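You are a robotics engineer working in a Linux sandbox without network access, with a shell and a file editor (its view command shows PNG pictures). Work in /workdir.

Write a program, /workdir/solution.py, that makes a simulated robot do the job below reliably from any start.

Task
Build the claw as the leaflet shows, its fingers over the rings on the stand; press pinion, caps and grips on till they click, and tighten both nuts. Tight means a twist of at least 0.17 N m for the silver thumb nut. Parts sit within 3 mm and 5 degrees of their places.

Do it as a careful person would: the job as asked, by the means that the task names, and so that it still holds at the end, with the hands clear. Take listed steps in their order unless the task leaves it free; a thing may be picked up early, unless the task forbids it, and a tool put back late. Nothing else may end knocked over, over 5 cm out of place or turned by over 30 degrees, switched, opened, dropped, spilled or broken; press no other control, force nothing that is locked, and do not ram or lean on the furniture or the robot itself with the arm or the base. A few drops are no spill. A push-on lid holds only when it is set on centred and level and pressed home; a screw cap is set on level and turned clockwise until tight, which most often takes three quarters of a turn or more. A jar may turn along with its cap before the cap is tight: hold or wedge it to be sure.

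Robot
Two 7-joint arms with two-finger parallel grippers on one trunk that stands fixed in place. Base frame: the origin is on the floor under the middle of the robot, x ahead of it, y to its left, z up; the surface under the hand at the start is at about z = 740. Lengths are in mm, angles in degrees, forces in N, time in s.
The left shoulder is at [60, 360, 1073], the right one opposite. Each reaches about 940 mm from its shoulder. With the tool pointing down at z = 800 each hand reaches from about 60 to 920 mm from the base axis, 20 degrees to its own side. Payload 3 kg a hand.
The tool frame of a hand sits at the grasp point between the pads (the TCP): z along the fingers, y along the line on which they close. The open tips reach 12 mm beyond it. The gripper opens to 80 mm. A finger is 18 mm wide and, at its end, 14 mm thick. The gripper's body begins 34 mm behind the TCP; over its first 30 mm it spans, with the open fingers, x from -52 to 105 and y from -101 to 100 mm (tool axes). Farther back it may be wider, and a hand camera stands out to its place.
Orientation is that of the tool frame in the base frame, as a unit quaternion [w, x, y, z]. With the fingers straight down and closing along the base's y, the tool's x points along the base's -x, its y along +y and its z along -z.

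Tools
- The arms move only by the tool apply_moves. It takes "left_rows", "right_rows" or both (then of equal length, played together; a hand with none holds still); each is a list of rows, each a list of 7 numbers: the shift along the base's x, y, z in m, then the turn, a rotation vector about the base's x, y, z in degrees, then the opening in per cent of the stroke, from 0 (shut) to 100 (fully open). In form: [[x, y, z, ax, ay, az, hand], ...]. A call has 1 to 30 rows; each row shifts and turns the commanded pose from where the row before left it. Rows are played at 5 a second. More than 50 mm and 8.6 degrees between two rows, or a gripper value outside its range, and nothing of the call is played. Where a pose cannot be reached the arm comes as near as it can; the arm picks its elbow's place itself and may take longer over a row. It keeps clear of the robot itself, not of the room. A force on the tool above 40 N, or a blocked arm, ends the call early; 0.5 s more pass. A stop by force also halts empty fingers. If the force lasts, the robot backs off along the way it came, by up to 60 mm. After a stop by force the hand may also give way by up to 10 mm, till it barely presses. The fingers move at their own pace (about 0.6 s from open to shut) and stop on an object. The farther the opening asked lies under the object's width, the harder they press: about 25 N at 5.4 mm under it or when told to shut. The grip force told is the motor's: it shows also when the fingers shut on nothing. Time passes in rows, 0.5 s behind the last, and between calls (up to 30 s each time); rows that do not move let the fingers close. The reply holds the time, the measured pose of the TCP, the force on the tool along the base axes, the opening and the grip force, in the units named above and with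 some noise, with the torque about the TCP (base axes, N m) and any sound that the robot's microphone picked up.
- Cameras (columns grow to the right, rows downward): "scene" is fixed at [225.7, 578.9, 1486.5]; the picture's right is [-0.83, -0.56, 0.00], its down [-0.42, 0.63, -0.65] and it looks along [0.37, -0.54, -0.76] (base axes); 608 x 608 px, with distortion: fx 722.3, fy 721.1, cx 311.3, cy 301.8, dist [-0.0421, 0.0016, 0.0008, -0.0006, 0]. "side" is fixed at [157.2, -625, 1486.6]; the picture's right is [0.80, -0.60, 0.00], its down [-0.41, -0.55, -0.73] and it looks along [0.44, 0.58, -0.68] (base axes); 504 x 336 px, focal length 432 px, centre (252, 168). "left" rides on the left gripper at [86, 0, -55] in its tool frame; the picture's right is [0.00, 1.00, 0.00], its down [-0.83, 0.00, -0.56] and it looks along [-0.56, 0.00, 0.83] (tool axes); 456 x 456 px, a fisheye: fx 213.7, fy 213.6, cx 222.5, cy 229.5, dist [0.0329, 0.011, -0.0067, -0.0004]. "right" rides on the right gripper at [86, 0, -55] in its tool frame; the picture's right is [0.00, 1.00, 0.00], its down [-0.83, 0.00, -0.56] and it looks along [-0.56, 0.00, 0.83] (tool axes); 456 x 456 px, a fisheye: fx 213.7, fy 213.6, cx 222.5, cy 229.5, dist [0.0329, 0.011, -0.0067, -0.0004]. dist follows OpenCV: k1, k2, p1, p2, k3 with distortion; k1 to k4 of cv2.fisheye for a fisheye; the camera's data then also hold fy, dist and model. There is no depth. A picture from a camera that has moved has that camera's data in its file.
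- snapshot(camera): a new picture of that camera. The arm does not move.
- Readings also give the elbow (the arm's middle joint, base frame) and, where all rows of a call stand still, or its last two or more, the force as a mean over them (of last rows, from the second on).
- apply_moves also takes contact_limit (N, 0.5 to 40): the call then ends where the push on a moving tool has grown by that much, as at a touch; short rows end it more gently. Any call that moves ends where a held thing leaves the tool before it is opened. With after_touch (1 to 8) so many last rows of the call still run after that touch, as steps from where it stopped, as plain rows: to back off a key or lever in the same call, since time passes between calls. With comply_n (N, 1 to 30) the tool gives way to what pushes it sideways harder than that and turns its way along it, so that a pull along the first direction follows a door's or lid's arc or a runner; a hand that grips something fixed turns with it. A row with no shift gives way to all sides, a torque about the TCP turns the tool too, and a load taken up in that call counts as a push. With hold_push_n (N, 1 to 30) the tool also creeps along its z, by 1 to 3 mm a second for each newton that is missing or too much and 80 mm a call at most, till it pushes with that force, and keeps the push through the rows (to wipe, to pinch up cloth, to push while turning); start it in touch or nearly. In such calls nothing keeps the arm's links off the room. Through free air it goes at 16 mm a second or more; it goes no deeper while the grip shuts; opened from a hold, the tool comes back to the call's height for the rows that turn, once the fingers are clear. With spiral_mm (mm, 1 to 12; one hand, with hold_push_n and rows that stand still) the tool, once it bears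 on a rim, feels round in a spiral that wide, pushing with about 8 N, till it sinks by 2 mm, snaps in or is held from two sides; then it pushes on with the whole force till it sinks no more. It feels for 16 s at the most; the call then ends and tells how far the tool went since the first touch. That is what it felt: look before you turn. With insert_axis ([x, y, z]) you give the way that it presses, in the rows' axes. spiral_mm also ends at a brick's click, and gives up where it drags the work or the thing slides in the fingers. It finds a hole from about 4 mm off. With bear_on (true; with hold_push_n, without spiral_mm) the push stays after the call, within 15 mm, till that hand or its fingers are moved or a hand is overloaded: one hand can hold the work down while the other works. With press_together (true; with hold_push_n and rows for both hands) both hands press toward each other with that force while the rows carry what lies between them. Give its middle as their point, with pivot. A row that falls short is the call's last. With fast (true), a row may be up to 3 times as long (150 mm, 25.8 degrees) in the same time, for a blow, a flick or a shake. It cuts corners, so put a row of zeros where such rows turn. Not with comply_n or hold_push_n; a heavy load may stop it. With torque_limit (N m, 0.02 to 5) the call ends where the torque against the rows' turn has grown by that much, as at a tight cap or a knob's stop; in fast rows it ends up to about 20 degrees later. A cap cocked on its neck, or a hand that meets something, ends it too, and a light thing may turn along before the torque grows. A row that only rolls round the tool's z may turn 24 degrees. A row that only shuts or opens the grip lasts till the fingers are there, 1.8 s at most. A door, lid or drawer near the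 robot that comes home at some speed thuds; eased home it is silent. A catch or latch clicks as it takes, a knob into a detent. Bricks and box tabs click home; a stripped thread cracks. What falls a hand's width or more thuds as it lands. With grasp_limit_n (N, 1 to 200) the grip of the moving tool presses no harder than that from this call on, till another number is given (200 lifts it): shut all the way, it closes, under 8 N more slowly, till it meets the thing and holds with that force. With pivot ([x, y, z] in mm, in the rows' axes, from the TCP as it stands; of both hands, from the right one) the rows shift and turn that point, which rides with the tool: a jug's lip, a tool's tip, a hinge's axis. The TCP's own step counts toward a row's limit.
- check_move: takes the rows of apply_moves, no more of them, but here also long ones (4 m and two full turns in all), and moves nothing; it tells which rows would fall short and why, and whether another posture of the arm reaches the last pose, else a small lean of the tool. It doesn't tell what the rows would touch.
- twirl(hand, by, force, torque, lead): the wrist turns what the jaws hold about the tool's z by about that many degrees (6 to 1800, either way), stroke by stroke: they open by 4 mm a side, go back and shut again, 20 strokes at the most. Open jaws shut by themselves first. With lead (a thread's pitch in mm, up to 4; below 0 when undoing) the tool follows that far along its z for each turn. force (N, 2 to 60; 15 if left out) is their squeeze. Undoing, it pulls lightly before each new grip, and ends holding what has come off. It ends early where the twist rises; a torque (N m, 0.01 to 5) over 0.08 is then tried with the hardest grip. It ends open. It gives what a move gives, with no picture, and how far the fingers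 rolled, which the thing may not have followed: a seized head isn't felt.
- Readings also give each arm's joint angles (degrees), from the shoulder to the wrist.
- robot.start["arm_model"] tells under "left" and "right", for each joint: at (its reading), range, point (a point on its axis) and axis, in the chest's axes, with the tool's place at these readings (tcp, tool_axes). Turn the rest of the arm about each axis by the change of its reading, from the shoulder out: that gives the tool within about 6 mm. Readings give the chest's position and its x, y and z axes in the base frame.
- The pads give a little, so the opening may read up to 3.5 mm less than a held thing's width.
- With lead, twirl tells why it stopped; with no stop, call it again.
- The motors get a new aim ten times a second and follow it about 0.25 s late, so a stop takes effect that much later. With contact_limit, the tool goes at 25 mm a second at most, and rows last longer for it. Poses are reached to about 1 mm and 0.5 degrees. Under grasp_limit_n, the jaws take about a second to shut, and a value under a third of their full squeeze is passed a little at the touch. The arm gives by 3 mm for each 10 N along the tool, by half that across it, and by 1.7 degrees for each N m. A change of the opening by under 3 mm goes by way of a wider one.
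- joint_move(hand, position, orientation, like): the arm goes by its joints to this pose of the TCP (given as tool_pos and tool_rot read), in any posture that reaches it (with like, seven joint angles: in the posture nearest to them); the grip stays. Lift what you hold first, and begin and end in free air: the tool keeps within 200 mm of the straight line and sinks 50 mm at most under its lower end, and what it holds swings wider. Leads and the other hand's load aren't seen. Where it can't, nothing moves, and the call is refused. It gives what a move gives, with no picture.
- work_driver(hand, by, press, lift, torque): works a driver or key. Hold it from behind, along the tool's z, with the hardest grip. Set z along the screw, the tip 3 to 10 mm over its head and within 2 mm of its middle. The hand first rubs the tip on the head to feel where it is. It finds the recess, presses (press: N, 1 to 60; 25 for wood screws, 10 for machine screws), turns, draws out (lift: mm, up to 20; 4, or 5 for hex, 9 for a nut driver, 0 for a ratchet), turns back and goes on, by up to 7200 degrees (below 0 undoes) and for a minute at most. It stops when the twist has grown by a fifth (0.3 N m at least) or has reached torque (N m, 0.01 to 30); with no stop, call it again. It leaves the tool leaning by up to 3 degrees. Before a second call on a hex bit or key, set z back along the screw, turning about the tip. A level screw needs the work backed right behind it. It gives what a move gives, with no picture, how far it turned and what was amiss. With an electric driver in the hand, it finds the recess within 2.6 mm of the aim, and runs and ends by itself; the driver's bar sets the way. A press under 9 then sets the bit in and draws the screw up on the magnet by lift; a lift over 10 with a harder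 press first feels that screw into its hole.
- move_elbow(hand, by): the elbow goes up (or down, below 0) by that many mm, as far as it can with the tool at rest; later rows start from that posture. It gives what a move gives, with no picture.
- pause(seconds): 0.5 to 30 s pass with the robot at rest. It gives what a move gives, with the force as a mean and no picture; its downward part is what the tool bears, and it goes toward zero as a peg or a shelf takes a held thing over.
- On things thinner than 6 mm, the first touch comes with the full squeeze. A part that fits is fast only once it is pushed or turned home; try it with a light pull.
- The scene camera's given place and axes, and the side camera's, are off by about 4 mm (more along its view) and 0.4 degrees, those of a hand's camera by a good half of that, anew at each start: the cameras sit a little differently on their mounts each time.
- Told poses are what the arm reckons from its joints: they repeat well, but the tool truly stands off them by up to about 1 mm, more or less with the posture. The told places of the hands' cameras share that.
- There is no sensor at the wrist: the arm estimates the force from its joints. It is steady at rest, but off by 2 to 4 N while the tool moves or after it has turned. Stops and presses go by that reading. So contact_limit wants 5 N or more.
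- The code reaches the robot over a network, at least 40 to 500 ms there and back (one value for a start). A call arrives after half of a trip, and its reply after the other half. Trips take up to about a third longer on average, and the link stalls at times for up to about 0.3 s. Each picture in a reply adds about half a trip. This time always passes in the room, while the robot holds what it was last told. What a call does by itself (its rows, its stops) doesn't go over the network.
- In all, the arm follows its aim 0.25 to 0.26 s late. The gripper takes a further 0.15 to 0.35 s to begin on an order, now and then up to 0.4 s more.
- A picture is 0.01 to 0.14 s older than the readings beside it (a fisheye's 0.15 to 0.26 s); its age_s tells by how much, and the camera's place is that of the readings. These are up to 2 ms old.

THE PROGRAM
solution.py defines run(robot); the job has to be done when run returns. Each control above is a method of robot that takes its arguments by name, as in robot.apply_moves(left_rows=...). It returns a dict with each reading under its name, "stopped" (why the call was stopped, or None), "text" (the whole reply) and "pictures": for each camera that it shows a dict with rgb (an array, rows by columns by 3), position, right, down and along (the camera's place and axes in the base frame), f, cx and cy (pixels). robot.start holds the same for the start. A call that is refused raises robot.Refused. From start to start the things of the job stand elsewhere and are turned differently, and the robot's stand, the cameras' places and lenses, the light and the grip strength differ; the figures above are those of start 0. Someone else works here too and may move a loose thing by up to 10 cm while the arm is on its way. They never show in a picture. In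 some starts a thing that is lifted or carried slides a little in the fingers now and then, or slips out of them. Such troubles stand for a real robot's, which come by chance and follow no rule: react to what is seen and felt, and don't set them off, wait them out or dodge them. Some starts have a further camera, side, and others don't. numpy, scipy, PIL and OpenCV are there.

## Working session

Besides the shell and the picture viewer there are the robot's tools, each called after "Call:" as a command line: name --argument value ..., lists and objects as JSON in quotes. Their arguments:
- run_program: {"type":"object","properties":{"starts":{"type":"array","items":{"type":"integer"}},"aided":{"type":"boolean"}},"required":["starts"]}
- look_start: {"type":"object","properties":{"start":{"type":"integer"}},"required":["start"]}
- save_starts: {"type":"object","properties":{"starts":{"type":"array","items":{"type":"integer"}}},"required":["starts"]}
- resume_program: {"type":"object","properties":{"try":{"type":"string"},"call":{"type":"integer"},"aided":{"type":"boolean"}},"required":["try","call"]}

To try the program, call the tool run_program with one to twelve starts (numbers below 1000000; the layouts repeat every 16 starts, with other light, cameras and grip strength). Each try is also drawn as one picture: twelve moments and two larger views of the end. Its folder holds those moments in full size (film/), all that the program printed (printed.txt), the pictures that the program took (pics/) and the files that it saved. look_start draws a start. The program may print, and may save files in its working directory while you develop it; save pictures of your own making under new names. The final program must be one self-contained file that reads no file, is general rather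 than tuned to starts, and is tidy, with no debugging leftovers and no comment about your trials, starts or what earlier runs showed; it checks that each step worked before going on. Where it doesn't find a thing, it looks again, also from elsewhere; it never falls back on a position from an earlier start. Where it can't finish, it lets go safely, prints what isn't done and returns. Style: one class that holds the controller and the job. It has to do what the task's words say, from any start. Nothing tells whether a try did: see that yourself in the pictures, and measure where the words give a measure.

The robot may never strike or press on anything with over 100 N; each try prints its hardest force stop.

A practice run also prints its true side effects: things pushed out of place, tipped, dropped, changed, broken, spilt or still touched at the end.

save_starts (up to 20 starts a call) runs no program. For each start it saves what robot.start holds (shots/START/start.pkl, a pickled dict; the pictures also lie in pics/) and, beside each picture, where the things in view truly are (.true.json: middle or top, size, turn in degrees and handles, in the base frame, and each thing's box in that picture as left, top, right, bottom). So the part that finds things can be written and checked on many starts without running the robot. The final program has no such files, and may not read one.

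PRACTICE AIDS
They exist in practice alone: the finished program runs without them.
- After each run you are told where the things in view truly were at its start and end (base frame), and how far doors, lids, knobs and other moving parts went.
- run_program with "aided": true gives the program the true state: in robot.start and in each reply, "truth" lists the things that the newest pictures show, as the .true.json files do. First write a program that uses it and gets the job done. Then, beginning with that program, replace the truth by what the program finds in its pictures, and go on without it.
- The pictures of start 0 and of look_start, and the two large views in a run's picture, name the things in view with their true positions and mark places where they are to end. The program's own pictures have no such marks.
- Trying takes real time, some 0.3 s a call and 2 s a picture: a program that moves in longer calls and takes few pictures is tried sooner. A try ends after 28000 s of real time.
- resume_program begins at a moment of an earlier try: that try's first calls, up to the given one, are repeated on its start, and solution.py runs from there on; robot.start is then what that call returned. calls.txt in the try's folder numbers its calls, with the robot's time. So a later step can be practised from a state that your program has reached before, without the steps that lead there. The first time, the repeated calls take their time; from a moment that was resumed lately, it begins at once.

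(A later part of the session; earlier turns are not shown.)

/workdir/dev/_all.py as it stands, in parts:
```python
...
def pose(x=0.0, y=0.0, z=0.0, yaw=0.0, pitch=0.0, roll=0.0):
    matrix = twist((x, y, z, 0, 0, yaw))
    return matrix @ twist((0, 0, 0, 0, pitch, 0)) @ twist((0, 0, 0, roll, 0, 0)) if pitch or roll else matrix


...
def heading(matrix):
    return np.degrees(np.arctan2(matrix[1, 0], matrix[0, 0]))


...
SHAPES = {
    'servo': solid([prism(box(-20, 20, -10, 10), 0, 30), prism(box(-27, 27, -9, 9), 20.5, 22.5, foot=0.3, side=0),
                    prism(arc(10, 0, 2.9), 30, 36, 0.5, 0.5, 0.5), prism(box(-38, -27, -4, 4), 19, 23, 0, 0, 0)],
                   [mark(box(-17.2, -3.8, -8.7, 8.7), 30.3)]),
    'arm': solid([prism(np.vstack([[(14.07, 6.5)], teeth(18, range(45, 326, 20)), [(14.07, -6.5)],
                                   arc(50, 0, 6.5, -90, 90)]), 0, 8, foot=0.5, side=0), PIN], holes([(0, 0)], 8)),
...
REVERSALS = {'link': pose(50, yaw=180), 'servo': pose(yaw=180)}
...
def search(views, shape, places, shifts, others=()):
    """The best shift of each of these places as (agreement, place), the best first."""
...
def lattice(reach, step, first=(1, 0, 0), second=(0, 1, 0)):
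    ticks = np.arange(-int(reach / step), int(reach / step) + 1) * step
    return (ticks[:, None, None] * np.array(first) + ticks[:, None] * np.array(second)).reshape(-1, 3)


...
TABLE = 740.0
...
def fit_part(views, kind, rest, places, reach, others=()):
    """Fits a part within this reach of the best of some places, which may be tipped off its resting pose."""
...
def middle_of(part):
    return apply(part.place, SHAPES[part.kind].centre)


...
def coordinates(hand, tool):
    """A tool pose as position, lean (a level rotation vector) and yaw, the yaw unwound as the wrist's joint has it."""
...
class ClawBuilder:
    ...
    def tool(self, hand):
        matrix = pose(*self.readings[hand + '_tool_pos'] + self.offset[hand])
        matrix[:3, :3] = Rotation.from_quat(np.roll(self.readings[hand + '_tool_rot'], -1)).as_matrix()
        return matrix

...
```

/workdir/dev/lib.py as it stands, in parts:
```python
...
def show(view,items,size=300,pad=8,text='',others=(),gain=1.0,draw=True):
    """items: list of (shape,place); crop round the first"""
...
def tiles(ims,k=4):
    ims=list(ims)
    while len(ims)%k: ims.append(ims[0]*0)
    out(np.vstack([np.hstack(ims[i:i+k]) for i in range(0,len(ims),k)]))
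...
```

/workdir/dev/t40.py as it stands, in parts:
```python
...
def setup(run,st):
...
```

View /workdir/v/a.png

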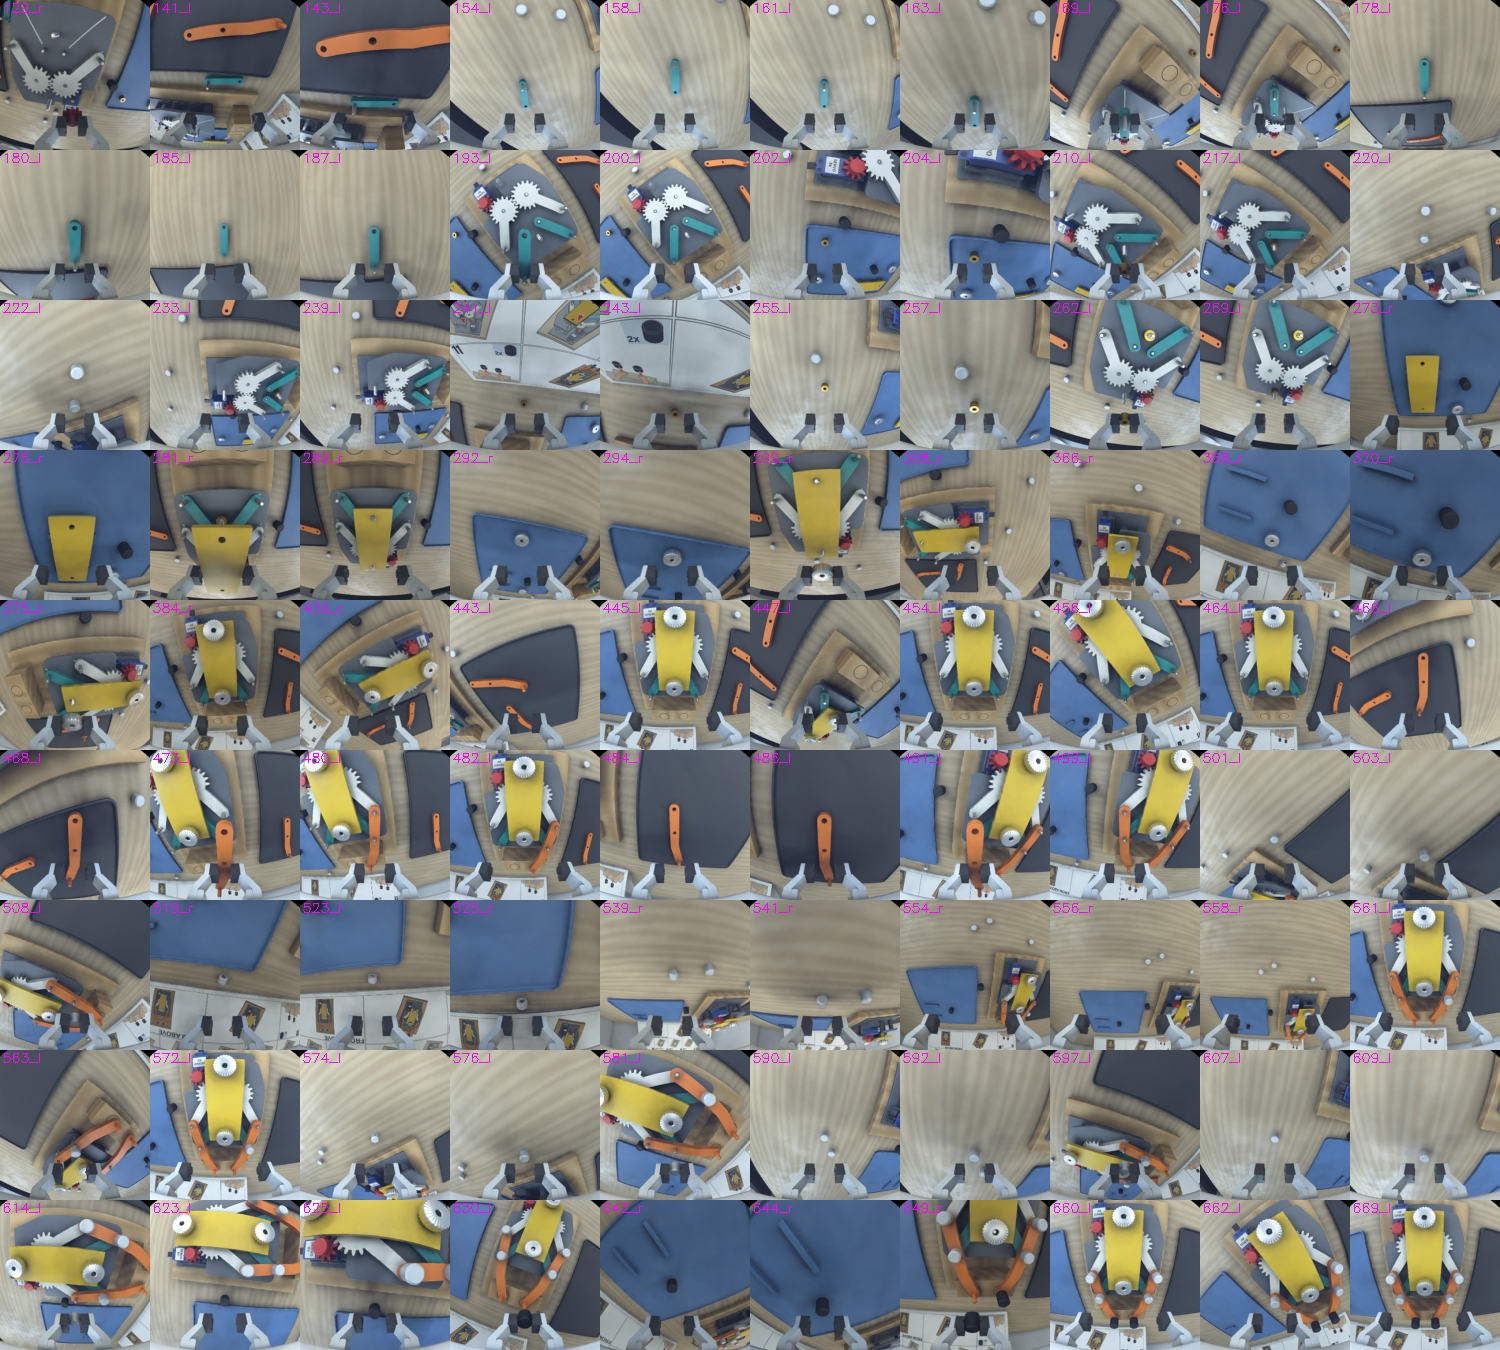

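Call:
save_starts --starts '[158,165]'

```text
shots/158: start.pkl, pics/000_scene.true.json, pics/000_right.true.json, pics/000_left.true.json, pics/000_side.true.json
shots/165: start.pkl, pics/000_scene.true.json, pics/000_right.true.json, pics/000_left.true.json, pics/000_side.true.json
```

```bash
cd /workdir/dev && cat > t51.py <<'E'
from t40 import *
ns,V,B=setup(33,158); ims=[]
for n in (141,143,154,158,161,163,178,180,185,187):
    v=V(n,23); tip=v.tool[:3,3]
    places=[pose(tip[0],tip[1],TABLE,heading(v.tool)+y)@pose(-25+d) for y in range(-4,5,2) for d in range(-30,31,10)] if n>150 else [pose(729,189,TABLE,186)@pose(-25)]
    p=search([v],SHAPES['link'],places,lattice(6,1))[0][1]
    a=fit_part([v],'link',p,[p],2); E=REVERSALS['link']; b=fit_part([v],'link',a.rest@E,[a.place@E],1)
    a2=fit_part([v],'link',b.rest@E,[b.place@E],1)
    print(n,coordinates('left',v.tool).round(),middle_of(a).round(1),round(heading(a.place)),'%.2f %.2f  rev %.2f'%(a.share,a2.share,b.share))
    ims.append(show(v,[(SHAPES['link'],a.place)],text=str(n),size=280,draw=False))
tiles(ims,5)
E
python t51.py
```

```text
141 [728. 187. 820. -10.  -1. -85.] [727.2 187.7 744.6] -175 0.82 0.82  rev 0.74
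143 [728. 187. 777. -10.  -1. -85.] [727.3 187.3 744.6] -175 0.69 0.69  rev 0.59
154 [ 422.    8.  818.   -0.   -0. -120.] [414.2  -5.1 744.6] 66 0.65 0.65  rev 0.60
158 [ 406.  -22.  818.    0.    0. -114.] [414.6  -5.2 744.6] 66 0.79 0.79  rev 0.68
161 [ 421.    9.  819.   -0.   -0. -114.] [414.4  -5.1 744.6] 66 0.72 0.72  rev 0.62
163 [ 420.    9.  775.    0.   -0. -114.] [414.1  -5.6 744.6] 66 0.61 0.61  rev 0.55
178 [752. 456. 818.  -0.   0. -96.] [754.5 475.1 744.6] 83 0.67 0.67  rev 0.78
180 [752. 456. 776.  -0.  -0. -97.] [754.8 474.8 744.6] 83 0.67 0.67  rev 0.77
185 [753. 457. 823.  20.  -2. -97.] [754.5 475.3 744.6] 84 0.77 0.76  rev 0.80
187 [753. 456. 780.  20.  -2. -97.] [755.  475.4 744.6] 84 0.72 0.72  rev 0.78
```

View /workdir/v/a.png

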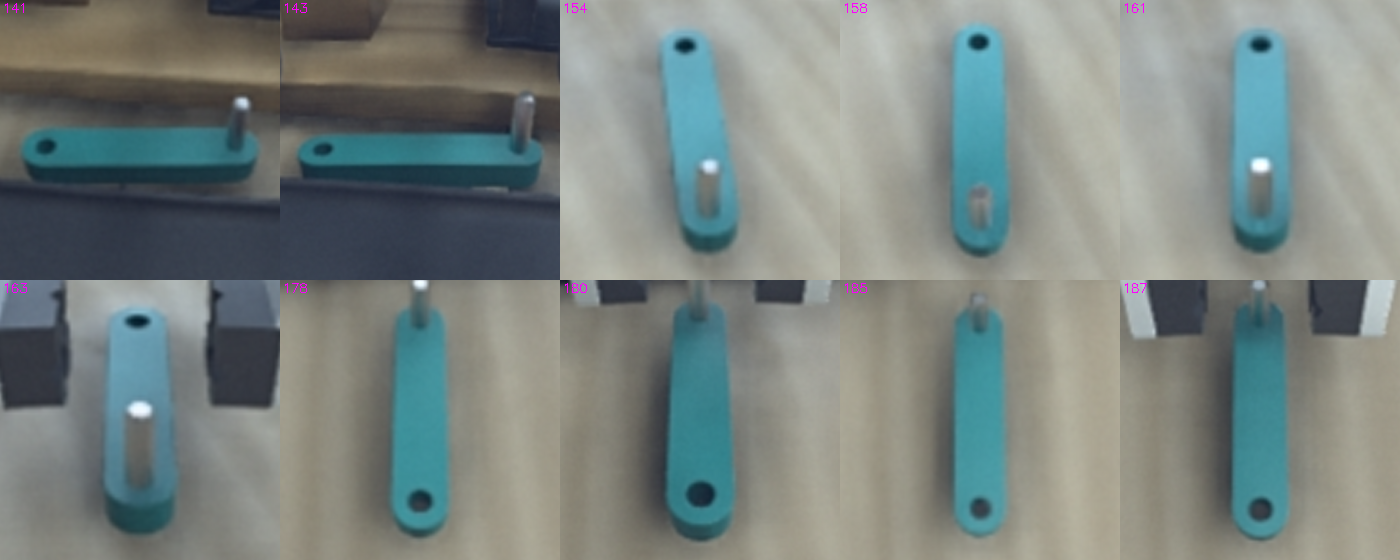

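```bash
cd /workdir && cmp solution.py runs/033_start167/solution.py && echo "same as tested" && python -m py_compile solution.py && grep -n -i -E "\bopen\(|pickle|truth|imwrite|note\(|keep\(" solution.py; grep -c "^class " solution.py
```

```text
same as tested
2
```

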